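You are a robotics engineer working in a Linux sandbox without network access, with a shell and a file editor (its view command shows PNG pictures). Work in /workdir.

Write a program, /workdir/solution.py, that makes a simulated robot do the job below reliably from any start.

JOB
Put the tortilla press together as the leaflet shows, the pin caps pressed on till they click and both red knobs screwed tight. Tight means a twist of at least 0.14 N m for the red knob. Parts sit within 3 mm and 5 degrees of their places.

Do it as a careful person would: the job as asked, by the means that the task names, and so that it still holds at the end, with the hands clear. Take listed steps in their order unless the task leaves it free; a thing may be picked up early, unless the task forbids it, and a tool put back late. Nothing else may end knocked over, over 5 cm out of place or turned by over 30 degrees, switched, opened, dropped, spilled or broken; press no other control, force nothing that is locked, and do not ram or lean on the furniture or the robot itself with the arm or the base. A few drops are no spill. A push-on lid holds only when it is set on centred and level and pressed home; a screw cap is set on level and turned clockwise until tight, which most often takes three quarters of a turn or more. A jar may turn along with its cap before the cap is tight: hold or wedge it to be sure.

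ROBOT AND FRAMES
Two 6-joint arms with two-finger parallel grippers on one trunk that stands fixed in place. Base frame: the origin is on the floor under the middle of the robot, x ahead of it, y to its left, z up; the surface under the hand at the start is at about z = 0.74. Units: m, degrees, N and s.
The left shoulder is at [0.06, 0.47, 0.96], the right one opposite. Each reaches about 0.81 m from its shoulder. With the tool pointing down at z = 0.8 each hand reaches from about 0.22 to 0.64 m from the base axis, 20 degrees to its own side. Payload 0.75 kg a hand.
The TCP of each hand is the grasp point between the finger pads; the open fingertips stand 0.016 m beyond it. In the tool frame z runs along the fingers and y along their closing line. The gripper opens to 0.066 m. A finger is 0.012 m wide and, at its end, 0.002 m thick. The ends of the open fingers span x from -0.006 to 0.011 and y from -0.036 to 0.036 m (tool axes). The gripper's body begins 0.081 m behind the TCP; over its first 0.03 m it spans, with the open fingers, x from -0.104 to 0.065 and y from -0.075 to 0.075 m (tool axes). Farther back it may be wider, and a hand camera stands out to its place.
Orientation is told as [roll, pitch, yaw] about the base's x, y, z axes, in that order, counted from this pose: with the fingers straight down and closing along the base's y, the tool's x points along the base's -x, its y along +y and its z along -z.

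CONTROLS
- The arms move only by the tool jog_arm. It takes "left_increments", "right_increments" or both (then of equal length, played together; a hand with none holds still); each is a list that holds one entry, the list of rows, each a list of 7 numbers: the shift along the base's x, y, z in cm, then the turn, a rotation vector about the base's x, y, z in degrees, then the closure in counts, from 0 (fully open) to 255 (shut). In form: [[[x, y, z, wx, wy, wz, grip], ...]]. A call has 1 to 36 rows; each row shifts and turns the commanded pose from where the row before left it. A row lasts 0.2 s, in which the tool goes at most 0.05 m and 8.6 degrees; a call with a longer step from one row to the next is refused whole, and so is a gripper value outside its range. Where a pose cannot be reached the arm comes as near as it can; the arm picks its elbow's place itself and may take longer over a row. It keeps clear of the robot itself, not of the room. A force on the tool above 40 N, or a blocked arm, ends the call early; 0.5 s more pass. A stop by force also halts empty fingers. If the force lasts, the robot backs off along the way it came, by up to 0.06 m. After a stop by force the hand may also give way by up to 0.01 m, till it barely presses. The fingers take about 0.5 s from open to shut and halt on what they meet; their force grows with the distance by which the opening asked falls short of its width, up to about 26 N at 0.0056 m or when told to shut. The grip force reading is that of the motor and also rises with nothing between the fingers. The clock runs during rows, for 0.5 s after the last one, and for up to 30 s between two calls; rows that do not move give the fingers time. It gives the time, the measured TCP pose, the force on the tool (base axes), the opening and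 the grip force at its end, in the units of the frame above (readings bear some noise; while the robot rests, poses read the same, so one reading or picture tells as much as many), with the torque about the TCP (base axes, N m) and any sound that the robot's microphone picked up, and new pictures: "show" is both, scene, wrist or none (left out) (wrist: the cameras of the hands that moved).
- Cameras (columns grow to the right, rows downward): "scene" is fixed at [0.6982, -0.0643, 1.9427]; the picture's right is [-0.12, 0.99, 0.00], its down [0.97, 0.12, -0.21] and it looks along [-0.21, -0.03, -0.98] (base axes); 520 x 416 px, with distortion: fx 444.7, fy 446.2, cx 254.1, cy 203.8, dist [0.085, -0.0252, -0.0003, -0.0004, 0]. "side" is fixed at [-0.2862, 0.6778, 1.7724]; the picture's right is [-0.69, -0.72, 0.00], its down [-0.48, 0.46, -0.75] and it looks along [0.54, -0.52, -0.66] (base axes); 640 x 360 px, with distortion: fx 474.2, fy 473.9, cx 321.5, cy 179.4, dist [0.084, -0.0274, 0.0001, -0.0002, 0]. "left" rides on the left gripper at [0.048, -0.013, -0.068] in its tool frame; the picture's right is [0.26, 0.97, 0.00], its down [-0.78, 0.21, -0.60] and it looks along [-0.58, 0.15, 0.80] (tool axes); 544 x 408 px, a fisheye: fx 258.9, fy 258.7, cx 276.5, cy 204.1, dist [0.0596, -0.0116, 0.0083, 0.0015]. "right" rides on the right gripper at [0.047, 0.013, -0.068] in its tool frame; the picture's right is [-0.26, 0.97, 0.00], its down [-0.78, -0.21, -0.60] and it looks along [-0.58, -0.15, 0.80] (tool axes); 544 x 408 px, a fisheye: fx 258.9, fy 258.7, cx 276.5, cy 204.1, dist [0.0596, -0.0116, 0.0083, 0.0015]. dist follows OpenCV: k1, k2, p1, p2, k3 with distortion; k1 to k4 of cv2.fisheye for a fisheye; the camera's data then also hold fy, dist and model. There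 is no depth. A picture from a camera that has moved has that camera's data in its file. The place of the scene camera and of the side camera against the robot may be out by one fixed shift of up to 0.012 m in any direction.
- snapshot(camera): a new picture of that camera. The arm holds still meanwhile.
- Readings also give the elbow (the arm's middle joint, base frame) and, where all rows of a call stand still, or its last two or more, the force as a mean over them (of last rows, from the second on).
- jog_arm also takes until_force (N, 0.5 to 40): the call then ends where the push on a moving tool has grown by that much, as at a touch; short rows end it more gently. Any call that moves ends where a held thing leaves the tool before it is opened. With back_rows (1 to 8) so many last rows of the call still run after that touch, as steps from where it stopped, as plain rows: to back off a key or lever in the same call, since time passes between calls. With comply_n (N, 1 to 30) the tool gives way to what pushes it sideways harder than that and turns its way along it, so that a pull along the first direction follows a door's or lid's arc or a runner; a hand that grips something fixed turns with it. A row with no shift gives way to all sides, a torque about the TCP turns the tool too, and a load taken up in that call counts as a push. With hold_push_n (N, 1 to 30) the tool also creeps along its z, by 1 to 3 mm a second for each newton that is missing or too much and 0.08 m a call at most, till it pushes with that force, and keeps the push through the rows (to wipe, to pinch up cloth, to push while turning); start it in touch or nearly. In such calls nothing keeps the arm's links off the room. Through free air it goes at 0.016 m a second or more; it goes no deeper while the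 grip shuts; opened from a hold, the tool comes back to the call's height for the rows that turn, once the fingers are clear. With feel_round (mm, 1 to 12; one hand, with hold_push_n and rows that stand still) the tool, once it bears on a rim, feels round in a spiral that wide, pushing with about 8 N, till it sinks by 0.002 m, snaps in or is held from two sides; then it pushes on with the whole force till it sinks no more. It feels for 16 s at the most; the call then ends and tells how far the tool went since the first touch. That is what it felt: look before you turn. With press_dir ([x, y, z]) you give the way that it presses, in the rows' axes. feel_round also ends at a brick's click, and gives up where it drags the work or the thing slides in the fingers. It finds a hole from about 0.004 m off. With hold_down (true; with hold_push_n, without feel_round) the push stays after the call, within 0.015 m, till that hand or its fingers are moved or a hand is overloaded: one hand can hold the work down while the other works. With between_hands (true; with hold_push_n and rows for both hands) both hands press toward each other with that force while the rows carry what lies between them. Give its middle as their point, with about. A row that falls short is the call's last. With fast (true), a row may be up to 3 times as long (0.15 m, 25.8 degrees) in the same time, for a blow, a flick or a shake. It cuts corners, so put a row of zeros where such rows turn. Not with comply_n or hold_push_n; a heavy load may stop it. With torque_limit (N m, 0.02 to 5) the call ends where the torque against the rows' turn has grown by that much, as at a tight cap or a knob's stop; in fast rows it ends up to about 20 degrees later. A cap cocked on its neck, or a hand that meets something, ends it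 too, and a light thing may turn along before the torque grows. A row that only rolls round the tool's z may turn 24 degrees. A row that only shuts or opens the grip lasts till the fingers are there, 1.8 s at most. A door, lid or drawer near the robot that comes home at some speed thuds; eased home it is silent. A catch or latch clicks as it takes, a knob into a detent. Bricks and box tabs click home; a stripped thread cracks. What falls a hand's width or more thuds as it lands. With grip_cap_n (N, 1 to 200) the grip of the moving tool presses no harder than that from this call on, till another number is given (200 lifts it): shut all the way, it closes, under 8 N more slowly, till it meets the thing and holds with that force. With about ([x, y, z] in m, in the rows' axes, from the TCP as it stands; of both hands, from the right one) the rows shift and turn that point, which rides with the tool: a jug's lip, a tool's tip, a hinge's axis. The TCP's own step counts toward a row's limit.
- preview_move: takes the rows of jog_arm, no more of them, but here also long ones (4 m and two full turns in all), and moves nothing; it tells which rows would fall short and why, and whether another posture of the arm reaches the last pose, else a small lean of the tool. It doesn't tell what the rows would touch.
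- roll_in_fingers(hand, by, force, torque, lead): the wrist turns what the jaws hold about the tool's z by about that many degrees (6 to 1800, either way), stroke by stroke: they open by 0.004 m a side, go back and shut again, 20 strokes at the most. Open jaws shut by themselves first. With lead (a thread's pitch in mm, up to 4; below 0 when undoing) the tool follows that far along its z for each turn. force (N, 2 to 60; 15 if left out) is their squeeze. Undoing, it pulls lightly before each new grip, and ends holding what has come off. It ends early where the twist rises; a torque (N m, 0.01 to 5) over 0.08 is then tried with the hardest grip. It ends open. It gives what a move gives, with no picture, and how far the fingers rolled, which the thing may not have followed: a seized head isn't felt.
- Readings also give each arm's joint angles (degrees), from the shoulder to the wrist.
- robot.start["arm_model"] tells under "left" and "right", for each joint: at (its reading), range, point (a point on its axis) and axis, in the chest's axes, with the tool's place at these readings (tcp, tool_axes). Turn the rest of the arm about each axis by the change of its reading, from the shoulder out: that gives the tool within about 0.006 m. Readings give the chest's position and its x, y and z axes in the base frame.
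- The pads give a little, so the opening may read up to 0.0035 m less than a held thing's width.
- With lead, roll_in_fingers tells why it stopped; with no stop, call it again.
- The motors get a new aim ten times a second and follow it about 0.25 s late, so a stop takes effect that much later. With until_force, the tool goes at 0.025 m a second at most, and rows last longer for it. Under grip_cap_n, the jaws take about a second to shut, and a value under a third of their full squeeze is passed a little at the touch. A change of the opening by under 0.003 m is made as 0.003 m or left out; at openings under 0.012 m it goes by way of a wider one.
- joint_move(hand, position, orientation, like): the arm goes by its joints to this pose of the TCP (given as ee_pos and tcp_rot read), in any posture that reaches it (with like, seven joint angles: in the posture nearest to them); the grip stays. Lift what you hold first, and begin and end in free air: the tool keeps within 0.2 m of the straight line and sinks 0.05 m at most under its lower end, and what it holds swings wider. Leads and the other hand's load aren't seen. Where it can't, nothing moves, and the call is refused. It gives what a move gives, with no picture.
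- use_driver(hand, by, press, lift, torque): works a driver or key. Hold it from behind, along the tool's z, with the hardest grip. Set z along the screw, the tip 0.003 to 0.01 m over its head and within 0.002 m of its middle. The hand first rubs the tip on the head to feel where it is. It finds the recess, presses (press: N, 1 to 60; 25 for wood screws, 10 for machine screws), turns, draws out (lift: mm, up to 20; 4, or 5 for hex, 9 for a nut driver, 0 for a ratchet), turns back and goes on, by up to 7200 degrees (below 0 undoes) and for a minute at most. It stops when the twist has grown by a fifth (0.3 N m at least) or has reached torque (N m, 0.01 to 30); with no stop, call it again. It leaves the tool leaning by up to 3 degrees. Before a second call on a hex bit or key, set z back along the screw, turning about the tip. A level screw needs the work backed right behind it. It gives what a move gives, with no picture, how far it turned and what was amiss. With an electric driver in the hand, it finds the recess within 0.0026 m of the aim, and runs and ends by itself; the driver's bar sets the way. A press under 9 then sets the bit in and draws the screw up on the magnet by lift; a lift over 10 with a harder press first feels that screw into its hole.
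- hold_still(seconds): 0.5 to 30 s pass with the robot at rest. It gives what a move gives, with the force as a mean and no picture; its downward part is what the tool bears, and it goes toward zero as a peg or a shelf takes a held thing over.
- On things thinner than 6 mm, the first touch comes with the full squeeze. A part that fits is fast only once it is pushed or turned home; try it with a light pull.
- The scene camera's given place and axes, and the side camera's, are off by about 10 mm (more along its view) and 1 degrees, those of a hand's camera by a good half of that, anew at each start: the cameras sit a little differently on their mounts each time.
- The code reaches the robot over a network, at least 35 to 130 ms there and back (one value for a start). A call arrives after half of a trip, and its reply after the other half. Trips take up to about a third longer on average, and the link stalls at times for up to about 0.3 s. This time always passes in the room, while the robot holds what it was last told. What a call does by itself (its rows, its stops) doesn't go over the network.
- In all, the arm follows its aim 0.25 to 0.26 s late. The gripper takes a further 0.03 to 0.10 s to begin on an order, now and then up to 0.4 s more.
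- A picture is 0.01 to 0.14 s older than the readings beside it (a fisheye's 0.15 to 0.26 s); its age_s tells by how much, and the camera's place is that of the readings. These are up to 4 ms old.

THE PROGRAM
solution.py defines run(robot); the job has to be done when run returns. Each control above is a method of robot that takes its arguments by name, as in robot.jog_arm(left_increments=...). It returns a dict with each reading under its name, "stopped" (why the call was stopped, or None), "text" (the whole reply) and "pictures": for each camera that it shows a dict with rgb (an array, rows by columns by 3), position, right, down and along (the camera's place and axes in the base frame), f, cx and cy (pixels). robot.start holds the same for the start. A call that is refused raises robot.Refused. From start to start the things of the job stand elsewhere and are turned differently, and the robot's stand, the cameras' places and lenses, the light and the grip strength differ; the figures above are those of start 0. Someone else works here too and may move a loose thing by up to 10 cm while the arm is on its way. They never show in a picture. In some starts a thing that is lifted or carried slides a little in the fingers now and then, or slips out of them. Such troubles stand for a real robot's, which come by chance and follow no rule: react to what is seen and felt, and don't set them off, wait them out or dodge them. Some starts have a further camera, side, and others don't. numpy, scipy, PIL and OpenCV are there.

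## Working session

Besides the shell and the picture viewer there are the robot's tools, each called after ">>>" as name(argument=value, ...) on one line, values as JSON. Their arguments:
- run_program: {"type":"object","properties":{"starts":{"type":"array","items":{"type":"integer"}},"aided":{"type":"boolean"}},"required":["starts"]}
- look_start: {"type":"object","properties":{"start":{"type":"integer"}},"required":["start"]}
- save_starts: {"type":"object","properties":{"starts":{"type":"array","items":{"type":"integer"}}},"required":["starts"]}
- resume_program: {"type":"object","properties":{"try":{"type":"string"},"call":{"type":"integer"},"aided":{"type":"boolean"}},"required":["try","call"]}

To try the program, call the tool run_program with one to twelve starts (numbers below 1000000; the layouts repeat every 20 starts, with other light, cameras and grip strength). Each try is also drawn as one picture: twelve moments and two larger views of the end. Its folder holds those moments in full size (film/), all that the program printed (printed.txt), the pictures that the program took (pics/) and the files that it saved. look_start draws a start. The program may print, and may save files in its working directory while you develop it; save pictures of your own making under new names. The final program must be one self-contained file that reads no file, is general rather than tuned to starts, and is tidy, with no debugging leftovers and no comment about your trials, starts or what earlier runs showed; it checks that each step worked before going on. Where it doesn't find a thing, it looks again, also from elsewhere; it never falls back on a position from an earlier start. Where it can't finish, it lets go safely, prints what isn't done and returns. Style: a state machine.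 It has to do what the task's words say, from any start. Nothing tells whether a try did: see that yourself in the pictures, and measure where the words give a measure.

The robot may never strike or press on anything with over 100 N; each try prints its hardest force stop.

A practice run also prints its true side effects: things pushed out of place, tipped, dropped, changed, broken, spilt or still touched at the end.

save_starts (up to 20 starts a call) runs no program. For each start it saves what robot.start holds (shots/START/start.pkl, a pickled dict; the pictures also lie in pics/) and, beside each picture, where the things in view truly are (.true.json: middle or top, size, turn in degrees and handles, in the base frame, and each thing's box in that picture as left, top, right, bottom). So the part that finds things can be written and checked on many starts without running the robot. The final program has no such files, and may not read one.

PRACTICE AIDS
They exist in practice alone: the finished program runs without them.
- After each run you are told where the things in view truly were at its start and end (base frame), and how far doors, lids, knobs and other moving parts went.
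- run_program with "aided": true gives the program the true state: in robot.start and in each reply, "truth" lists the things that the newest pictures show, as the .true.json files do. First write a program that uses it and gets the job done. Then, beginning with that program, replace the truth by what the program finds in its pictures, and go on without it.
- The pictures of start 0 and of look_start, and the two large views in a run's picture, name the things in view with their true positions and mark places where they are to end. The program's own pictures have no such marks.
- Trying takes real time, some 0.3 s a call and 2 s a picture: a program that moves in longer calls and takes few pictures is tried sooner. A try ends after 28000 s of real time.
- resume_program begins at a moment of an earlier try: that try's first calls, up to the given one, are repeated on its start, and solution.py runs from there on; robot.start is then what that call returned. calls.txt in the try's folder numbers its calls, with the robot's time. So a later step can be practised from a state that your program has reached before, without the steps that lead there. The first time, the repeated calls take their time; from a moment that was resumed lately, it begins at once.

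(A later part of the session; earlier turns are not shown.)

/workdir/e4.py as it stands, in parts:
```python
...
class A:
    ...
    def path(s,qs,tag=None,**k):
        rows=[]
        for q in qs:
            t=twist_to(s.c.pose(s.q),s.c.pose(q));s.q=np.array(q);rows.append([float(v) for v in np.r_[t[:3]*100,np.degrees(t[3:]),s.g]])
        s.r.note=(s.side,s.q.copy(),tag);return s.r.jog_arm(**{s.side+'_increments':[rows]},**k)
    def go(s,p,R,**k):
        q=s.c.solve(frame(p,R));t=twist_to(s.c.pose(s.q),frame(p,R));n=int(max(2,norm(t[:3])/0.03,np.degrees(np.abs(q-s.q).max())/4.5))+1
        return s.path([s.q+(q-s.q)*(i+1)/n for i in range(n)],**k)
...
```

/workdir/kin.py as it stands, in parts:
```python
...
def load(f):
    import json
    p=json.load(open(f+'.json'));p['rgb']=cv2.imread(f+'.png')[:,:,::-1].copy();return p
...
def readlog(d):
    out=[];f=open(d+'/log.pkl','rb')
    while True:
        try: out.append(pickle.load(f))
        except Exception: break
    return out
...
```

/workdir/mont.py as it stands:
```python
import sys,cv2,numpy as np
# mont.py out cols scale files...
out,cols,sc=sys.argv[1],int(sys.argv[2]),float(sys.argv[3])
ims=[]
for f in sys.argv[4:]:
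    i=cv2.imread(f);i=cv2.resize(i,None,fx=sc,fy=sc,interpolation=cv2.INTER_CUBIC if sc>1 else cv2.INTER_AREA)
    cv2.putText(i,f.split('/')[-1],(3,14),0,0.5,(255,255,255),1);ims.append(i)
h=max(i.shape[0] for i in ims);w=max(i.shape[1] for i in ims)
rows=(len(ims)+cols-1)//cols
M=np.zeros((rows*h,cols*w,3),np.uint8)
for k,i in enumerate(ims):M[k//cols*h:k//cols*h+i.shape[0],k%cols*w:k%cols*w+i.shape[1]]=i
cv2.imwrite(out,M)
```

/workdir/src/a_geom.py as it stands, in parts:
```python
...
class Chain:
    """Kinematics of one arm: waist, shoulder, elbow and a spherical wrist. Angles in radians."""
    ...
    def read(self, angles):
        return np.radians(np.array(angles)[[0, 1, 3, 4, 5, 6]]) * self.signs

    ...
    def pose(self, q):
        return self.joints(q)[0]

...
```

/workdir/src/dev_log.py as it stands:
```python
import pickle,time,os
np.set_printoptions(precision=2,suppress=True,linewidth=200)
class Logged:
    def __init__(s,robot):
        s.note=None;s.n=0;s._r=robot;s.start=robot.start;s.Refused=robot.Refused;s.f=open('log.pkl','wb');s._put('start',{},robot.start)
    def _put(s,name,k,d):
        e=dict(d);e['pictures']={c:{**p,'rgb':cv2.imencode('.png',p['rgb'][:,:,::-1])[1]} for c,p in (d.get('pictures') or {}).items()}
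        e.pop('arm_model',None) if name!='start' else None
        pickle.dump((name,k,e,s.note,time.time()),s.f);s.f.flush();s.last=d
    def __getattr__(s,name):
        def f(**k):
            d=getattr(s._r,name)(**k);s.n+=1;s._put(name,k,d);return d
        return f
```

```bash
cd /workdir; cat kin.py vis0.py t6.py mock0.py
```

```text
import numpy as np, cv2, pickle
from scipy.spatial.transform import Rotation as Rot
R0=np.diag([-1.,1.,-1.])
def rpy2R(r): return Rot.from_euler('xyz',r,degrees=True).as_matrix()@R0
def R2rpy(R): return Rot.from_matrix(R@R0).as_euler('xyz',degrees=True)
def rv(v): return Rot.from_rotvec(np.asarray(v,float),degrees=True).as_matrix()
def tov(R): return Rot.from_matrix(R).as_rotvec(degrees=True)
def ray(pic,uv):
    uv=np.asarray(uv,float).reshape(-1,1,2)
    K=np.array([[pic['f'],0,pic['cx']],[0,pic['fy'],pic['cy']],[0,0,1]])
    D=np.array(pic['dist'],float)
    n=(cv2.fisheye.undistortPoints(uv,K,D) if pic['model']=='fisheye' else cv2.undistortPoints(uv,K,D)).reshape(-1,2)
    d=n[:,:1]*np.array(pic['right'])+n[:,1:]*np.array(pic['down'])+np.array(pic['along'])
    return d/np.linalg.norm(d,axis=1,keepdims=True)
def tri(obs):
    A=np.zeros((3,3));b=np.zeros(3)
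    for pic,uv in obs:
        d=ray(pic,uv)[0];M=np.eye(3)-np.outer(d,d);A+=M;b+=M@np.array(pic['position'])
    return np.linalg.solve(A,b)
class Chain:
    def __init__(s,m,chest=(0,0,0.96)):
        k=[0,1,3,4,5,6]
        s.at=np.array(m['at'])[k]; s.rng=np.array(m['range'])[k]
        s.pt=np.array(m['point'])[k]+chest; s.ax=np.array(m['axis'])[k]
        s.ax/=np.linalg.norm(s.ax,axis=1,keepdims=True)
        s.tcp=np.array(m['tcp'])+chest; s.R=Rot.from_matrix(np.array(m['tool_axes']).T).as_matrix()
    def fk(s,q):
        R=np.eye(3);t=np.zeros(3);P=[];A=[]
        for i in range(6):
            P.append(R@s.pt[i]+t);A.append(R@s.ax[i])
            Ri=cv2.Rodrigues(s.ax[i]*np.radians(q[i]-s.at[i]))[0]
            t=t+R@(s.pt[i]-Ri@s.pt[i]);R=R@Ri
        return R@s.tcp+t,R@s.R,np.array(P),np.array(A)
    def ik(s,p,R,q=None,n=60):
        q=np.array(s.at if q is None else q,float)
        for _ in range(n):
            pp,RR,P,A=s.fk(q)
            e=np.r_[p-pp,0.2*cv2.Rodrigues(R@RR.T)[0].ravel()]
            if np.linalg.norm(e)<1e-5:break
            J=np.vstack([np.cross(A,pp-P).T,0.2*A.T])
            d=np.degrees(J.T@np.linalg.solve(J@J.T+1e-4*np.eye(6),e))
            d*=min(1,20/np.abs(d).max())
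            q=np.clip(q+d,s.rng[:,0],s.rng[:,1])
        return q,np.linalg.norm(e)
def proj(pic,X):
    X=np.asarray(X,float);sh=X.shape[:-1];d=X.reshape(-1,3)-np.array(pic['position'])
    x,y,z=d@np.array(pic['right']),d@np.array(pic['down']),d@np.array(pic['along'])
    k=pic['dist']
    if pic['model']=='fisheye':
        r=np.hypot(x,y)+1e-12;t=np.arctan2(r,z);t2=t*t
        g=t*(1+t2*(k[0]+t2*(k[1]+t2*(k[2]+t2*k[3]))))/r;u,v=x*g,y*g
    else:
        x=x/z;y=y/z;r2=x*x+y*y;g=1+r2*(k[0]+r2*(k[1]+r2*k[4]))
        u=x*g+2*k[2]*x*y+k[3]*(r2+2*x*x);v=y*g+k[2]*(r2+2*y*y)+2*k[3]*x*y
    return np.stack([pic['f']*u+pic['cx'],pic['fy']*v+pic['cy']],-1).reshape(sh+(2,))
def load(f):
    import json
    p=json.load(open(f+'.json'));p['rgb']=cv2.imread(f+'.png')[:,:,::-1].copy();return p
def rect(pic,o,ex,ey,w,h,res):
    u,v=np.meshgrid((np.arange(w)-w/2)*res,(np.arange(h)-h/2)*res)
    X=np.array(o)+u[...,None]*np.array(ex)+v[...,None]*np.array(ey)
    m=proj(pic,X).astype(np.float32)
    return cv2.remap(pic['rgb'],m[...,0],m[...,1],cv2.INTER_CUBIC)
def readlog(d):
    out=[];f=open(d+'/log.pkl','rb')
    while True:
        try: out.append(pickle.load(f))
        except Exception: break
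    return out
def dec(p):
    p=dict(p);p['rgb']=cv2.imdecode(p['rgb'],1)[:,:,::-1].copy();return p
from kin import *
from scipy.spatial import ConvexHull
def prism(poly,lo,hi,axis=2):
    poly=np.array(poly,float)
    return np.vstack([np.insert(poly,axis,h,axis=1) for h in(lo,hi)])
class Shape:
    def __init__(s,pieces,step=3.0):
        s.planes=[];E=[];s.verts=[np.array(v)/1000 for v in pieces]
        for v in s.verts:
            h=ConvexHull(v);eq=h.equations;s.planes.append(eq[np.unique(eq.round(5),axis=0,return_index=True)[1]])
            for i,nb in enumerate(h.neighbors):
                for k,j in enumerate(nb):
                    if j>i and eq[i,:3]@eq[j,:3]<0.9999:
                        a,b=v[np.delete(h.simplices[i],k)];l=np.linalg.norm(b-a);n=max(1,int(round(l*1000/step)))
                        for t in (np.arange(n)+0.5)/n:E.append(np.r_[a+t*(b-a),(b-a)/l,eq[i,:3],eq[j,:3]])
        m=max(map(len,s.planes));s.eq=np.array([np.vstack([p,np.repeat(p[:1],m-len(p),0)]) for p in s.planes])
        E=np.array(E);P,T,A,B=E[:,:3],E[:,3:6],E[:,6:9],E[:,9:]
        keep=np.ones(len(P),bool)
        for n1,n2 in((A,B),(B,A)):
            o=n2-n1*np.sum(n1*n2,1,keepdims=True);o/=np.linalg.norm(o,axis=1,keepdims=True)
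            keep&=~s.inside(P+2e-4*o-2e-5*n1)&~s.inside(P+2e-4*n1-2e-5*o)
        s.P,s.T,s.A,s.B=P[keep],T[keep],A[keep],B[keep]
    def inside(s,P):
        return ((s.eq[:,:,:3]@P.T+s.eq[:,:,3:]).max(1)<0).any(0)
    def hit(s,o,D):
        num=-(s.eq[:,:,:3]@o+s.eq[:,:,3])[:,:,None];den=s.eq[:,:,:3]@D.T
        t=num/np.where(np.abs(den)<1e-12,1e-12,den)
        a=np.where(den<0,t,-np.inf).max(1);b=np.where(den>=0,t,np.inf).min(1)
        return np.where((a<b)&(a>0),a,np.inf).min(0)
def base_shape(c=8.5,sy=26.5,sw=6.5,sd=35.3,fw=3,fl=6,lw=10.6,lh=12,lfw=2,L=130,W=90,H=32,step=3):
    P=[]
    for z0,z1,w,f in((0,lh,lw,lfw),(lh,H,sw,fw)):
        x=L-sd;P.append(prism([(-x,-W),(x,-W),(x,W),(-x,W)],z0,z1))
        for sx in(1,-1):
            a=sy-w;P.append(prism([(sx*x,a),(sx*(L-fl),a),(sx*L,a-f),(sx*x,-a),(sx*(L-fl),-a),(sx*L,f-a)],z0,z1))
            for s in(1,-1):
                a=sy+w;P.append(prism([(sx*x,s*a),(sx*(L-fl),s*a),(sx*L,s*(a+f)),(sx*L,s*(W-c)),(sx*(L-c),s*W),(sx*x,s*W)],z0,z1))
    return Shape(P,step)
def pose(x,y,z,yaw):
    T=np.eye(4);T[:3,:3]=rv([0,0,yaw]);T[:3,3]=x,y,z;return T
def visible(pic,sh,T):
    o=T[:3,:3].T@(np.array(pic['position'])-T[:3,3]);D=sh.P-o
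    a,b=np.sum(D*sh.A,1)<0,np.sum(D*sh.B,1)<0
    out=sh.A+sh.B;out/=np.linalg.norm(out,axis=1,keepdims=True)
    vis=(a|b)&(sh.hit(o,D+2e-4*out)>0.999)
    side=np.cross(sh.T,D);side/=np.linalg.norm(side,axis=1,keepdims=True);side*=np.sign(np.sum(side*out,1))[:,None]
    sil=vis&(a!=b);free=np.zeros_like(sil)
    free[sil]=np.isinf(sh.hit(o,D[sil]+side[sil]*1.5e-3))&np.isinf(sh.hit(o,D[sil]+side[sil]*3e-4))
    return vis,free,side
def sample(img,uv):
    return cv2.remap(img,uv[...,0].astype(np.float32),uv[...,1].astype(np.float32),cv2.INTER_LINEAR,borderMode=cv2.BORDER_CONSTANT)
def step(T,d):
    U=T.copy();U[:3,:3]=cv2.Rodrigues(d[3:])[0]@T[:3,:3];U[:3,3]+=d[:3];return U
def fit(pic,sh,T,chan,valid,ranges=(30,20,12,6,3,2,2),crease=True,prior=(0.03,0.1),lim=(0.1,0.4),sign=1):
    T0=T.copy();tot=np.zeros(6);I=cv2.GaussianBlur(pic['rgb'].astype(np.float32),(0,0),0.6);chan=np.clip(chan*sign,*lim)
    for r in ranges:
        vis,free,side=visible(pic,sh,T)
        use=free|(vis&crease&(r<=2))
        X=sh.P[use]@T[:3,:3].T+T[:3,3];uv=proj(pic,X)
        t=proj(pic,X+1e-4*sh.T[use]@T[:3,:3].T)-uv;tl=np.linalg.norm(t,axis=1,keepdims=True)+1e-12;t/=tl;n=np.c_[-t[:,1],t[:,0]]
        n*=np.sign(np.sum(n*(proj(pic,X+1e-4*side[use]@T[:3,:3].T)-uv),1))[:,None]
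        h=3 if r>2 else 2;k=np.arange(-r-h/2,r+h/2+.01,0.5);G=uv[:,None]+k[None,:,None]*n[:,None]
        f=free[use];ok=sample(valid,G)>0.99
        if r>2: a=sample(chan,G);g=(a[:,:-2*h]-a[:,2*h:])*60
        else: b=(sample(I,G)+sample(I,G+t[:,None])+sample(I,G-t[:,None]))/3;g=np.linalg.norm(b[:,:-2*h]-b[:,2*h:],axis=2)
        g=g*(ok[:,:-2*h]&ok[:,2*h:]);kk=k[h:-h]
        i0=np.argmax(g*np.exp(-0.5*(kk/(r*1.2))**2),1);j=np.arange(len(i0));i=np.clip(i0,1,len(kk)-2)
        for _ in range(2): i=np.clip(i+(g[j,i+1]>g[j,i])*1-(g[j,i-1]>g[j,i]),1,len(kk)-2)
        y0,y1,y2=g[j,i-1],g[j,i],g[j,i+1]
        off=kk[i]+0.25*np.clip((y0-y2)/np.minimum(y0-2*y1+y2,-1e-6),-2,2)
        w0=np.clip((y1-4)/8,0,1)*(y0>0)*(y2>0)*(y1>=np.maximum(y0,y2))*np.where(f,1,0.6)*ok[:,len(k)//2]*np.clip(tl[:,0]*10,0,1)
        tgt=uv+off[:,None]*n
        for it in range(4):
            X=sh.P[use]@T[:3,:3].T+T[:3,3];u=proj(pic,X);res=np.sum((tgt-u)*n,1)
            Jp=np.stack([np.sum((proj(pic,X+1e-5*e)-u)*n,1)/1e-5 for e in np.eye(3)],1)
            J=np.c_[Jp,np.cross(X-T[:3,3],Jp)];c=max(0.8,r/(1+it*1.0));w=w0/(1+(res/c)**2)**2
            Pm=np.diag(np.repeat(1/np.array(prior)**2,3))*c*c*4;H=J.T@(w[:,None]*J)
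            d=np.linalg.solve(H+Pm,J.T@(w*res)-Pm@tot);tot+=d;T=step(T,d)
    return T,dict(res=res,w=w,w0=w0,uv=u,tgt=tgt,H=H,P=sh.P[use],A=sh.A[use],B=sh.B[use],J=J,free=f,n=n,Jp=Jp@T[:3,:3],side=side[use])
def dims(fits,sym=(1,1,0),sd=1.5):
    keys={};rows=[]
    for f in fits:
        M=[]
        for P,A,B,Jp in zip(f['P'],f['A'],f['B'],f['Jp']):
            Mi=np.linalg.pinv(np.array([A,B]));r=[]
            for k,N in enumerate((A,B)):
                sg=np.where(np.array(sym)>0,np.sign(P+1e-9),1)
                key=tuple((N*sg).round(2)+0.0)+(round(float(N@P*1000),1),)
                r.append((keys.setdefault(key,len(keys)),Jp@Mi[:,k]/1000))
            M.append(r)
        rows.append(M)
    n=len(keys);H=np.zeros((n,n));g=np.zeros(n);cnt=np.zeros(n)
    for f,M in zip(fits,rows):
        D=np.zeros((len(M),n))
        for i,r in enumerate(M):
            for k,v in r:D[i,k]+=v;cnt[k]+=f['w'][i]
        J=f['J'];w=f['w'];Q=np.linalg.solve(J.T@(w[:,None]*J)+1e-3*np.eye(6),(J*w[:,None]).T)
        D=D-J@(Q@D);e=f['res']-J@(Q@f['res']);H+=D.T@(w[:,None]*D);g+=D.T@(w*e)
    C=np.linalg.inv(H+np.eye(n)*2/sd**2);x=C@g
    for k,i in sorted(keys.items()):
        if cnt[i]>4:print('n',*['%.2f'%v for v in k[:3]],'d %.1f -> %.2f'%(k[3],k[3]+x[i]),'+-%.2f'%np.sqrt(2*C[i,i]),'cnt %d'%cnt[i])
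def draw(pic,infos,sc=2):
    im=cv2.resize((255*(pic['rgb'][:,:,::-1]/255.)**0.7).astype(np.uint8),None,fx=sc,fy=sc,interpolation=cv2.INTER_CUBIC)
    for f in infos:
        for u,w,w0 in zip(f['uv'],f['w'],f['w0']):
            c=(0,255,0) if w>0.4*w0 and w0>0 else (0,0,255) if w0>0 else (255,0,0)
            cv2.circle(im,(int((u[0]+0.5)*sc),int((u[1]+0.5)*sc)),1 if sc>2 else 0,c,-1)
    return im
def chans(pic):
    I=cv2.GaussianBlur(pic['rgb'].astype(np.float32),(0,0),0.8);Lg=np.log(I+6)
    a=Lg[...,0]-Lg[...,1];b=Lg[...,1]-Lg[...,2];m=(a<0.0)&(b<0.08)&(I[...,1]>70);a=a-np.median(a[m])
    dark=((I.max(2)<0.42*np.median(I[...,1][m]))&(a<0.3)&(a>-0.05)).astype(np.uint8)
    dark=cv2.morphologyEx(cv2.morphologyEx(dark,cv2.MORPH_CLOSE,np.ones((3,3))),cv2.MORPH_OPEN,np.ones((5,5)))
    n,lab=cv2.connectedComponents(dark);keep=np.unique(lab[-30:]);dark=np.isin(lab,keep[keep>0]).astype(np.uint8)
    return a,(1-cv2.dilate(dark,np.ones((7,7)))).astype(np.float32)
from vis0 import *
import json
np.set_printoptions(precision=2,suppress=True,linewidth=200)
def slab(prof,w,b):
    prof=np.array(prof,float);c=prof.mean(0);n=len(prof);ins=[]
    for i in range(n):
        e1=prof[i]-prof[i-1];e2=prof[(i+1)%n]-prof[i];N=np.array([[-e[1],e[0]]/np.linalg.norm(e) for e in(e1,e2)]);N*=np.sign(N@(c-prof[i]))[:,None]
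        ins.append(prof[i]+np.linalg.solve(N,[b,b]))
    return np.vstack([prism(prof,b-w,w-b,1),prism(ins,-w,w,1)]) if b else prism(prof,-w,w,1)
def rc(a,z0,z1,c0=0,c1=0):
    P=[(-a,z0),(a,z0)] if not c0 else [(-a,z0+c0),(c0-a,z0),(a-c0,z0),(a,z0+c0)]
    return P+([(a,z1),(-a,z1)] if not c1 else [(a,z1-c1),(a-c1,z1),(c1-a,z1),(-a,z1-c1)])
def upright(H): return Shape([slab(rc(15,0,10),10,1),slab(rc(15,10,34),6,1),slab(rc(15,34,H,0,7),10,1)],1.5)
def lever(): return Shape([slab(rc(140.5,0,26,5,5),15,1)],3)
def plate():
    c=8;return Shape([prism([(-85+c,-85),(85-c,-85),(85,c-85),(85,85-c),(85-c,85),(c-85,85),(-85,85-c),(-85,c-85)],0,14)-[20,0,0],slab(rc(105,14,46,0,6),15,1)],3)
if __name__=='__main__':
  D='runs/004_start20/pics/';ims=[]
  def go(sh,T0,names,sym,rng=(25,15,8,4,3,2,2)):
    F=[]
    for n in names:
        p=load(D+n);ch,va=chans(p);T,f=fit(p,sh,T0,ch,va,ranges=rng);F.append(f);f['T']=T;f['pic']=p
        q=((np.abs(f['res'])<0.7)&(f['w0']>0.3)).sum()/max(1,(f['w0']>0.3).sum());print(n,round(q,2),(T[:3,3]-T0[:3,3])*1000,tov(T[:3,:3]@T0[:3,:3].T))
        c=f['uv'].mean(0);h=max(40,np.ptp(f['uv'],axis=0).max()*0.6);im=draw(p,[f],4);k=400/(8*h)
        ims.append(cv2.warpAffine(im,np.array([[k,0,200-k*4*c[0]],[0,k,200-k*4*c[1]]]),(400,400),flags=cv2.INTER_AREA))
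    dims(F,sym);return F
  R={}
  R['s']=go(upright(82),pose(0.493,-0.304,0.74,132),['005_right','012_right','018_right','024_right'],(1,1,0))
  R['t']=go(upright(110),pose(0.428,0.173,0.74,143.5),['091_left','097_left'],(1,1,0))
  R['l']=go(lever(),pose(0.6835,0.3115,0.74,-115),['109_left','115_left','121_left','126_left'],(1,1,0))
  R['p']=go(plate(),pose(0.685,-0.444,0.74,-151),['018_right','048_right','054_right','060_right','030_right'],(0,1,0))
  pickle.dump(R,open('/tmp/parts.pkl','wb'))
  cv2.imwrite('v/a.png',np.vstack([np.hstack(ims[r*5:r*5+5]) for r in range(3)]))
import pickle,json,runpy,os
class M:
    class Refused(Exception):pass
    start=pickle.load(open('/workdir/shots/1/start.pkl','rb'))
    start['truth']=json.load(open('/workdir/layouts.json'))['1']
    def __getattr__(s,n): return lambda **k:{**s.start,'pictures':{}}
os.makedirs('/tmp/m',exist_ok=True);os.chdir('/tmp/m')
runpy.run_path('/workdir/solution.py')['run'](M());print('ok')
```

View /workdir/v/leaf.png

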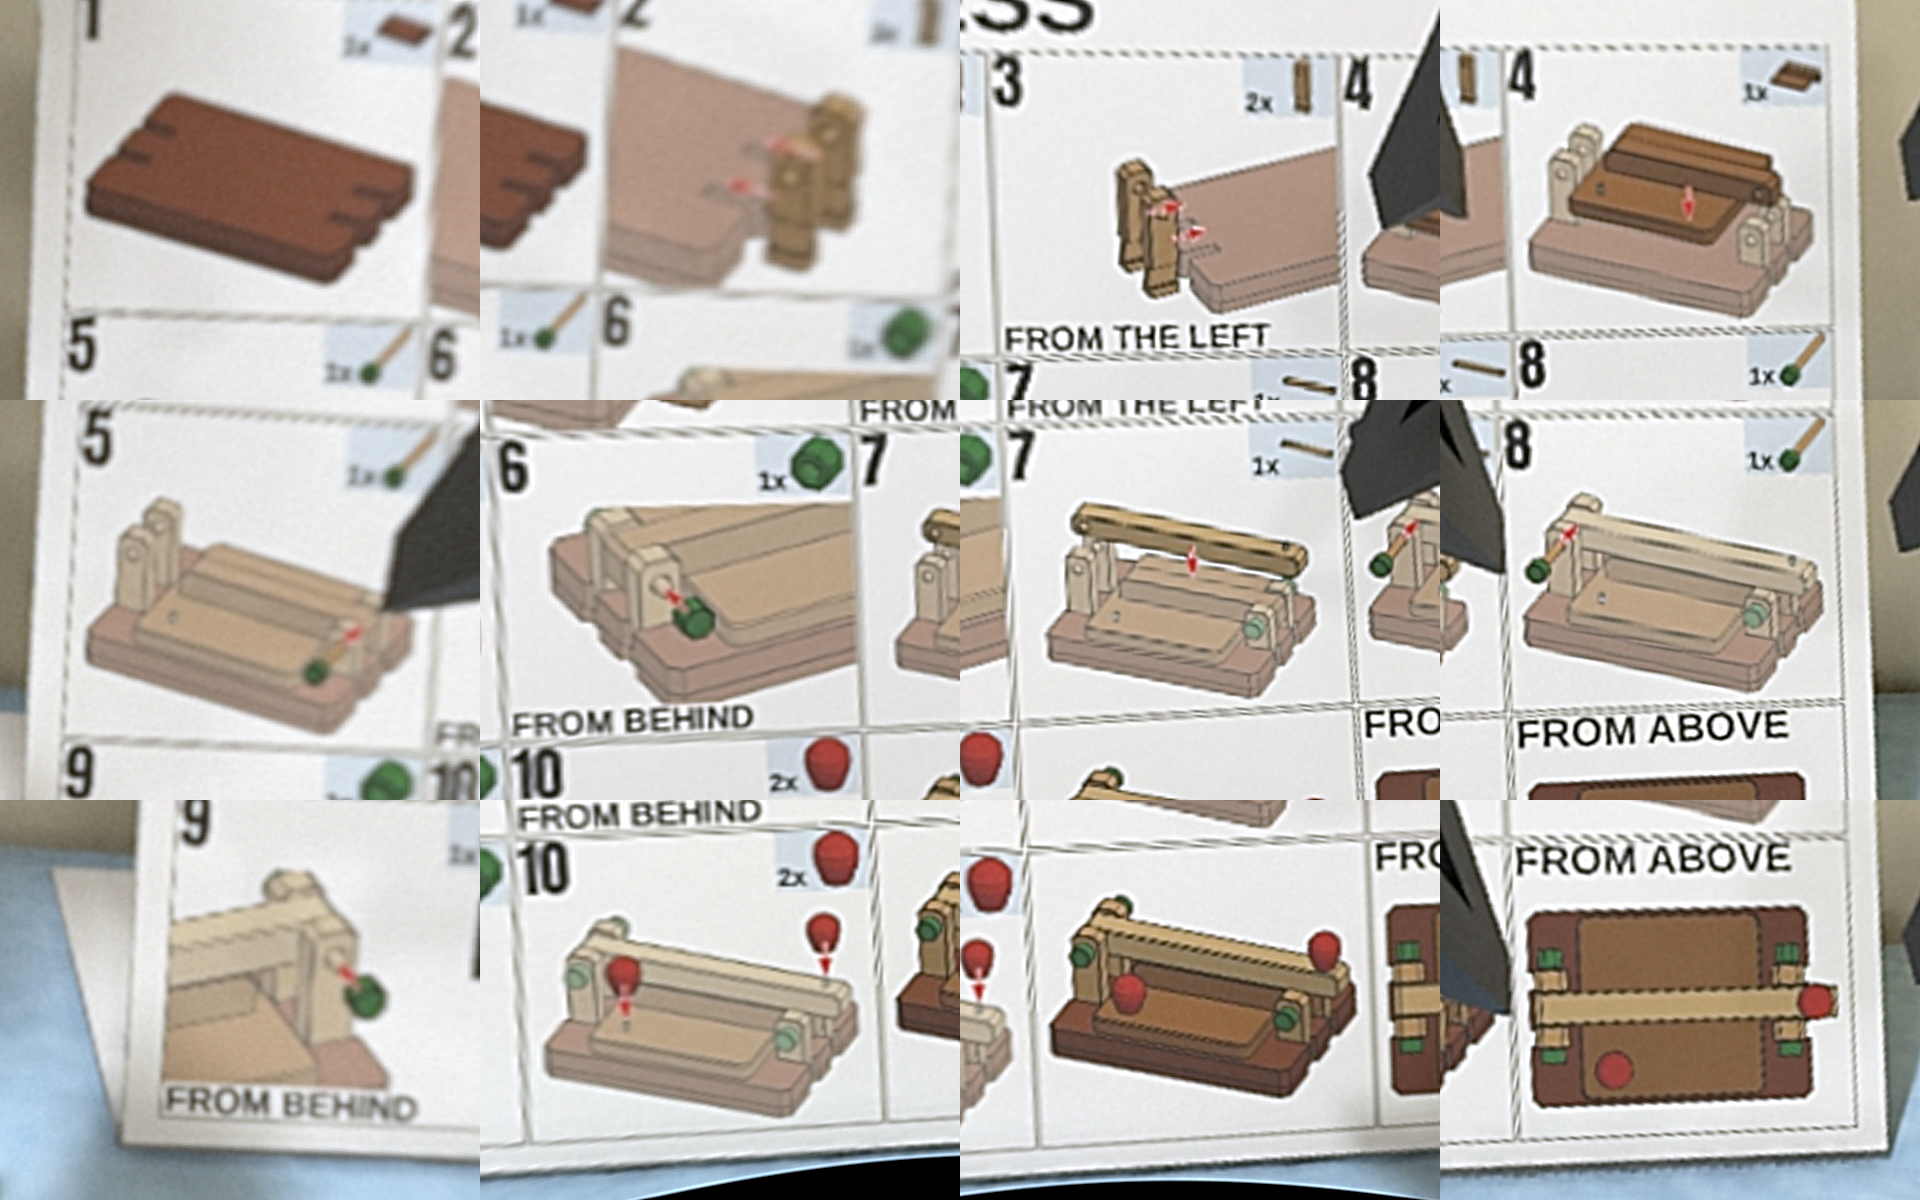

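```bash
cd /workdir; python3 mont.py v/a.png 2 1.3 start0/pics/000_scene.png start0/pics/000_side.png start0/pics/000_left.png start0/pics/000_right.png; python3 -c "
import json
L=json.load(open('layouts.json'))
for t in L['0']: print(t)
"; ls runs/007_start1/pics runs/007_start0; cat runs/007_start0/printed.txt | head -30
```

```text
{'name': 'press base', 'centre': [0.546, -0.049, 0.756], 'size': [0.26, 0.18, 0.032], 'yaw': -67.0, 'tilt': 0, 'foot_top_z': [0.74, 0.772], 'box': [259, 155, 345, 215]}
{'name': 'short upright', 'centre': [0.366, 0.066, 0.781], 'size': [0.03, 0.02, 0.082], 'yaw': -24.0, 'tilt': 0, 'foot_top_z': [0.74, 0.822], 'box': [311, 227, 321, 249]}
{'name': 'tall upright', 'centre': [0.503, 0.187, 0.795], 'size': [0.03, 0.02, 0.11], 'yaw': 39.0, 'tilt': 0, 'foot_top_z': [0.74, 0.85], 'box': [242, 209, 257, 242]}
{'name': 'short upright', 'centre': [0.493, -0.304, 0.781], 'size': [0.03, 0.02, 0.082], 'yaw': 132.0, 'tilt': 0, 'foot_top_z': [0.74, 0.822], 'box': [368, 145, 376, 169]}
{'name': 'tall upright', 'centre': [0.428, 0.173, 0.795], 'size': [0.03, 0.02, 0.11], 'yaw': 144.0, 'tilt': 0, 'foot_top_z': [0.74, 0.85], 'box': [266, 222, 276, 257]}
{'name': 'pressing plate', 'centre': [0.685, -0.444, 0.763], 'size': [0.21, 0.17, 0.046], 'yaw': -151.0, 'tilt': 0, 'foot_top_z': [0.74, 0.786], 'box': [346, 105, 387, 141]}
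{'name': 'press lever', 'centre': [0.683, 0.312, 0.759], 'size': [0.281, 0.03, 0.038], 'yaw': -115.0, 'tilt': 0, 'foot_top_z': [0.74, 0.778], 'box': [124, 207, 228, 242]}
{'name': 'hinge pin', 'centre': [0.516, 0.331, 0.761], 'size': [0.022, 0.022, 0.099], 'yaw': -67.0, 'tilt': 90, 'foot_top_z': [0.75, 0.772], 'box': [187, 253, 222, 270]}
{'name': 'hinge pin', 'centre': [0.538, 0.28, 0.761], 'size': [0.022, 0.022, 0.099], 'yaw': -67.0, 'tilt': 90, 'foot_top_z': [0.75, 0.772], 'box': [200, 238, 234, 254]}
{'name': 'red knob', 'centre': [0.467, -0.5, 0.758], 'size': [0.034, 0.034, 0.036], 'yaw': 153.0, 'tilt': 0, 'foot_top_z': [0.74, 0.776], 'box': [410, 135, 420, 147]}
{'name': 'red knob', 'centre': [0.303, 0.233, 0.758], 'size': [0.034, 0.034, 0.036], 'yaw': 66.0, 'tilt': 0, 'foot_top_z': [0.74, 0.776]}
{'name': 'pin cap', 'centre': [0.455, -0.38, 0.751], 'size': [0.022, 0.022, 0.018], 'yaw': -124.0, 'tilt': 90, 'foot_top_z': [0.74, 0.762], 'box': [391, 155, 399, 163]}
{'name': 'pin cap', 'centre': [0.413, -0.471, 0.751], 'size': [0.022, 0.022, 0.018], 'yaw': -64.0, 'tilt': 90, 'foot_top_z': [0.74, 0.762], 'box': [418, 149, 424, 157]}
{'name': 'pin rest', 'centre': [0.529, 0.307, 0.751], 'size': [0.11, 0.075, 0.022], 'yaw': -67.0, 'tilt': 0, 'foot_top_z': [0.74, 0.762], 'box': [186, 236, 232, 276]}
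runs/007_start0:
calls.txt
film
film.png
log.pkl
pics
printed.txt
solution.py

runs/007_start1/pics:
000_left.json
000_left.png
000_right.json
000_right.png
000_scene.json
000_scene.png
000_side.json
000_side.png
002_left.json
002_left.png
004_scene.json
004_scene.png
005_left.json
005_left.png
```

View /workdir/v/a.png

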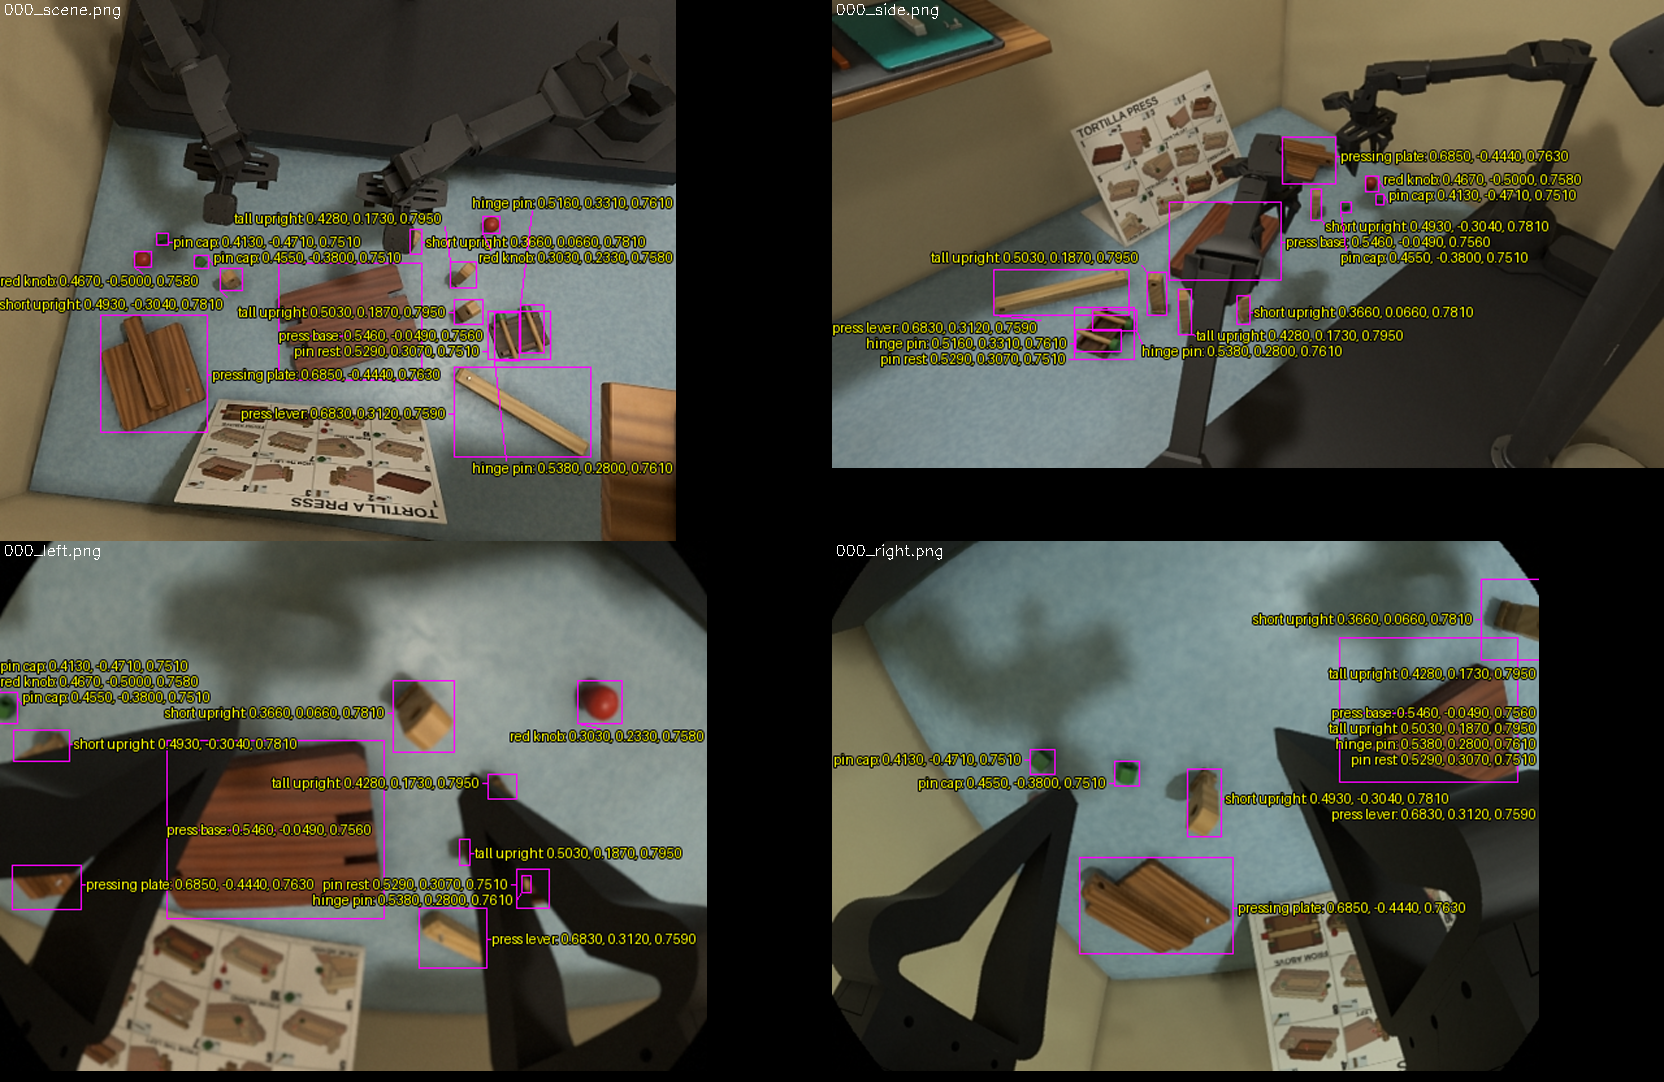

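```bash
cd /workdir; cat > t8.py <<'E'
from kin import readlog
exec(open('src/a_geom.py').read())
np.set_printoptions(precision=2,suppress=True,linewidth=200)
L=readlog('runs/007_start0');s=L[0][2];c=Chain(s['arm_model']['left'],np.array(s['chest position']))
from collections import defaultdict
D=defaultdict(list)
for n,k,d,note,t in L[2:]:
    q=c.read(d['left_joint angles']);D[note[2]].append(np.degrees(q-note[1]))
    if note[2]=='small':print('small',np.degrees(q-note[1]),np.degrees(q),d['left_force'])
for k,v in D.items():print(k,np.mean(v,0),np.std(v,0))
print(L[-1][2]['text'])
print(L[-1][2]['time'],L[-1][4]-L[0][4])
E
python3 t8.py
python3 - <<'E'
s=open('/workdir/e4.py').read()
s=s.replace("s.r.note=(s.side,s.q.copy(),tag);return s.r.jog_arm(**{s.side+'_increments':[rows]},**k)","""s.r.note=(s.side,s.q.copy(),tag)
        while len(rows)>36: s.r.jog_arm(**{s.side+'_increments':[rows[:30]]});rows=rows[30:]
        return s.r.jog_arm(**{s.side+'_increments':[rows]},**k)""")
open('/workdir/e4.py','w').write(s)
E
cat src/a_geom.py src/dev_log.py e4.py > solution.py; python3 mock0.py; python3 -c "
import json
L=json.load(open('layouts.json'))
for s in '1','4','5','7':
  print(s,[(t['name'],t['centre'][:2],t['yaw']) for t in L[s] if 'hinge' not in t['name']])
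"
```

```text
small [ 0.67  2.11 -1.46 -0.17  3.18 -0.21] [-33.   33.6  74.5 -35.   59.8  71.2] [0.2, 0.1, -2.2]
small [ 0.62  2.16 -1.81 -0.12  3.23 -0.36] [-33.1  33.6  74.1 -35.   59.8  71. ] [2.2, 0.4, -2.7]
small [ 0.67  2.21 -1.76 -0.07  3.28 -0.41] [-33.1  33.6  74.1 -35.   59.8  70.9] [0.7, -0.9, -2.5]
small [ 0.62  2.26 -1.71 -0.42  3.13 -0.06] [-33.2  33.6  74.1 -35.4  59.6  71.2] [4.6, -2.6, -1.0]
small [ 0.67  2.21 -1.66 -0.47  3.18 -0.01] [-33.2  33.5  74.1 -35.5  59.6  71.2] [2.6, -1.4, -1.5]
small [ 0.62  2.26 -1.61 -0.42  3.23 -0.06] [-33.3  33.5  74.1 -35.5  59.6  71.1] [2.8, -0.3, -1.9]
small [ 0.67  2.11 -1.66 -0.37  3.08 -0.51] [-33.3  33.3  74.  -35.5  59.4  70.6] [4.6, -2.6, -2.3]
small [ 0.72  2.16 -1.61 -0.32  3.13 -0.46] [-33.3  33.3  74.  -35.5  59.4  70.6] [2.2, -1.7, -2.6]
small [ 0.77  2.11 -1.56 -0.27  3.18 -0.51] [-33.3  33.2  74.  -35.5  59.4  70.5] [1.4, -1.0, -2.8]
small [ 0.62  2.16 -1.51 -0.22  3.23 -0.66] [-33.5  33.2  74.  -35.5  59.4  70.3] [1.0, -0.4, -2.7]
small [ 0.57  2.01 -1.46 -0.27  2.58 -0.31] [-33.6  33.   74.  -35.6  58.7  70.6] [6.5, -3.2, -0.3]
small [ 0.52  1.96 -1.41 -0.22  2.63 -0.26] [-33.7  32.9  74.  -35.6  58.7  70.6] [3.3, -1.8, -1.8]
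small [ 0.57  2.01 -1.46 -0.17  2.68 -0.41] [-33.7  32.9  73.9 -35.6  58.7  70.4] [1.4, -0.9, -2.4]
small [ 0.62  2.06 -1.61 -0.12  2.83 -0.36] [-33.7  32.9  73.7 -35.6  58.8  70.4] [-0.9, -0.3, -3.5]
small [ 0.67  2.11 -1.56 -0.07  2.88 -0.41] [-33.7  32.9  73.7 -35.6  58.8  70.3] [-0.1, -0.2, -2.9]
small [ 0.62  2.16 -1.71  0.08  2.93 -0.56] [-33.8  32.9  73.5 -35.5  58.8  70.1] [3.9, -1.9, -0.9]
None [ 0.29  1.99 -1.88 -0.07  2.94 -0.77] [0. 0. 0. 0. 0. 0.]
back [ 0.39  0.39 -2.   -0.6   2.65 -0.46] [0.12 0.14 0.26 0.11 0.23 0.19]
ramp1 [ 0.47  2.09 -1.15 -0.23  3.17 -0.15] [0.15 0.14 0.36 0.15 0.22 0.29]
ramp4 [ 0.66  2.3  -1.5  -0.25  3.3  -0.18] [0.03 0.14 0.22 0.12 0.17 0.13]
ramp10 [ 0.65  2.23 -1.38 -0.19  3.05 -0.26] [0.06 0.09 0.19 0.09 0.23 0.16]
small [ 0.64  2.13 -1.6  -0.23  3.02 -0.35] [0.06 0.08 0.11 0.15 0.23 0.18]
dither [ 0.5   1.32 -1.61 -0.42  2.74 -0.26] [0.09 0.27 0.32 0.09 0.17 0.23]
time: 101.1
left_ee_pos: [0.4695, 0.0817, 0.922]
left_tcp_rot: [-2.9, -34.5, -89.0]
left_force: [1.7, -0.7, -0.3]
left_wrist_torque: [0.02, -0.04, -0.04]
left_opening: 0.0661
left_gripper_force: 0.1
left_joint angles: [33.4, 33.3, 0.0, 74.5, 35.3, 58.9, -71.7]
left_elbow: [0.239, 0.3519, 1.1783]
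right_ee_pos: [0.3002, -0.3488, 1.0006]
right_tcp_rot: [0.1, -0.1, 0.0]
right_force: [-0.1, -0.2, -0.9]
right_wrist_torque: [-0.04, 0.03, 0.05]
right_opening: 0.0661
right_gripper_force: 0.0
right_joint angles: [26.8, -15.8, 0.0, 118.2, 0.0, 77.5, 26.7]
right_elbow: [0.038, -0.4809, 1.265]
left joints allow a turn about the tool's z of: [100.0, -240.0]
chest position: [0.0, 0.0, 0.96]
chest axes: [[1.0, 0.0, 0.0], [0.0, 1.0, 0.0], [0.0, 0.0, 1.0]]
101.1 110.17999935150146
ok
1 [('press base', [0.409, -0.05], 161.0), ('short upright', [0.337, -0.466], -8.0), ('tall upright', [0.74, 0.231], -20.0), ('short upright', [0.612, -0.059], -88.0), ('tall upright', [0.685, 0.313], -166.0), ('pressing plate', [0.648, -0.443], -98.0), ('press lever', [0.619, 0.235], -90.0), ('red knob', [0.437, -0.257], 159.0), ('red knob', [0.559, 0.139], -27.0), ('pin cap', [0.3, -0.387], -100.0), ('pin cap', [0.473, -0.473], -88.0), ('pin rest', [0.444, 0.303], -68.0)]
4 [('press base', [0.549, -0.09], -91.0), ('short upright', [0.345, -0.269], -36.0), ('tall upright', [0.572, 0.091], 179.0), ('short upright', [0.299, -0.366], 88.0), ('tall upright', [0.638, 0.123], -88.0), ('pressing plate', [0.648, -0.454], -142.0), ('press lever', [0.657, 0.303], -90.0), ('red knob', [0.384, 0.001], 31.0), ('red knob', [0.496, 0.108], -133.0), ('pin cap', [0.405, -0.429], -59.0), ('pin cap', [0.449, -0.504], -103.0), ('pin rest', [0.502, 0.304], -116.0)]
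5 [('press base', [0.432, -0.082], 161.0), ('short upright', [0.281, -0.358], -51.0), ('tall upright', [0.761, 0.278], 13.0), ('short upright', [0.372, -0.301], -34.0), ('tall upright', [0.62, -0.103], -159.0), ('pressing plate', [0.55, -0.356], -98.0), ('press lever', [0.625, 0.245], -99.0), ('red knob', [0.49, -0.524], -41.0), ('red knob', [0.639, -0.01], 63.0), ('pin cap', [0.288, -0.299], -108.0), ('pin cap', [0.3, -0.411], -73.0), ('pin rest', [0.453, 0.286], -109.0)]
7 [('press base', [0.529, -0.113], -98.0), ('short upright', [0.464, -0.417], -49.0), ('tall upright', [0.344, 0.034], 174.0), ('short upright', [0.362, -0.193], 44.0), ('tall upright', [0.487, 0.191], 140.0), ('pressing plate', [0.611, -0.421], 97.0), ('press lever', [0.69, 0.288], -171.0), ('red knob', [0.348, -0.276], -93.0), ('red knob', [0.444, 0.12], 4.0), ('pin cap', [0.294, -0.353], -62.0), ('pin cap', [0.302, -0.471], -60.0), ('pin rest', [0.455, 0.309], -75.0)]
```

>>> run_program(starts=[1])

```text
start 1: the program ran to its end; ended at 94 s after 66 calls; force stops 2, the hardest at 47 N; side effects: none; picture: runs/008_start1/film.png
truly, at the start (base frame, m): press base middle [0.409, -0.05, 0.756], turned 161.0 degrees; short upright middle [0.337, -0.466, 0.781], turned -8.0 degrees; tall upright middle [0.74, 0.231, 0.795], turned -20.0 degrees; short upright middle [0.612, -0.059, 0.781], turned -88.0 degrees; tall upright middle [0.685, 0.313, 0.795], turned -166.0 degrees; pressing plate middle [0.648, -0.443, 0.763], turned -98.0 degrees; press lever middle [0.619, 0.235, 0.759], turned -90.0 degrees; hinge pin middle [0.432, 0.328, 0.761], turned -68.0 degrees; hinge pin middle [0.453, 0.276, 0.761], turned -68.0 degrees; red knob middle [0.437, -0.257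, 0.758], turned 159.0 degrees; red knob middle [0.559, 0.139, 0.758], turned -27.0 degrees; pin cap middle [0.3, -0.387, 0.751], turned -100.0 degrees; pin cap middle [0.473, -0.473, 0.751], turned -88.0 degrees; pin rest middle [0.444, 0.303, 0.751], turned -68.0 degrees
truly, at the end (base frame, m): press base middle [0.409, -0.05, 0.756], turned 161.0 degrees; short upright middle [0.337, -0.466, 0.781], turned -8.0 degrees; tall upright middle [0.74, 0.231, 0.795], turned -20.0 degrees; short upright middle [0.612, -0.059, 0.781], turned -88.0 degrees; tall upright middle [0.685, 0.313, 0.795], turned -166.0 degrees; pressing plate middle [0.648, -0.443, 0.763], turned -98.0 degrees; press lever middle [0.619, 0.235, 0.759], turned -90.0 degrees; hinge pin middle [0.432, 0.328, 0.761], turned -68.0 degrees; hinge pin middle [0.453, 0.276, 0.761], turned -68.0 degrees; red knob middle [0.437, -0.257, 0.758], turned 159.0 degrees; red knob middle [0.559, 0.139, 0.758], turned -27.0 degrees; pin cap middle [0.3, -0.387, 0.751], turned -100.0 degrees; pin cap middle [0.473, -0.473, 0.751], turned -88.0 degrees; pin rest middle [0.444, 0.303, 0.751], turned -68.0 degrees
```

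```bash
cd /workdir; ls runs/008_start1/pics/*.png | xargs -n1 basename | tr '\n' ' '; cd runs/008_start1/pics; F=$(ls *_left.png *_right.png | grep -v ^000 | sort); cd /workdir; python3 mont.py v/a.png 4 0.85 $(for f in $F; do echo runs/008_start1/pics/$f; done); cat > t8.py <<'E'
from kin import readlog
exec(open('src/a_geom.py').read())
np.set_printoptions(precision=2,suppress=True,linewidth=200)
L=readlog('runs/008_start1');s=L[0][2];c=Chain(s['arm_model']['left'],np.array(s['chest position']))
for n,k,d,note,t in L[1:]:
    if note[2]=='press':
        print((c.pose(note[1])[:3,3]*1000).round(0),np.array(d['left_ee_pos'])*1000,d['left_force'],d['left_wrist_torque'],np.degrees(c.read(d['left_joint angles'])-note[1]),d['stopped'])
    if n=='snapshot':print(k,d['left_opening'],d['right_opening'],d['left_gripper_force'],d['right_gripper_force'],d['time'])
E
python3 t8.py
```

```text
000_left.png 000_right.png 000_scene.png 000_side.png 002_left.png 004_scene.png 005_left.png 009_left.png 013_left.png 017_left.png 020_left.png 024_left.png 027_left.png 030_left.png 034_right.png 037_right.png 041_right.png 044_right.png 048_right.png Traceback (most recent call last):
  File "/workdir/t8.py", line 8, in <module>
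    if n=='snapshot':print(k,d['left_opening'],d['right_opening'],d['left_gripper_force'],d['right_gripper_force'],d['time'])
                             ~^^^^^^^^^^^^^^^^
KeyError: 'left_opening'
```

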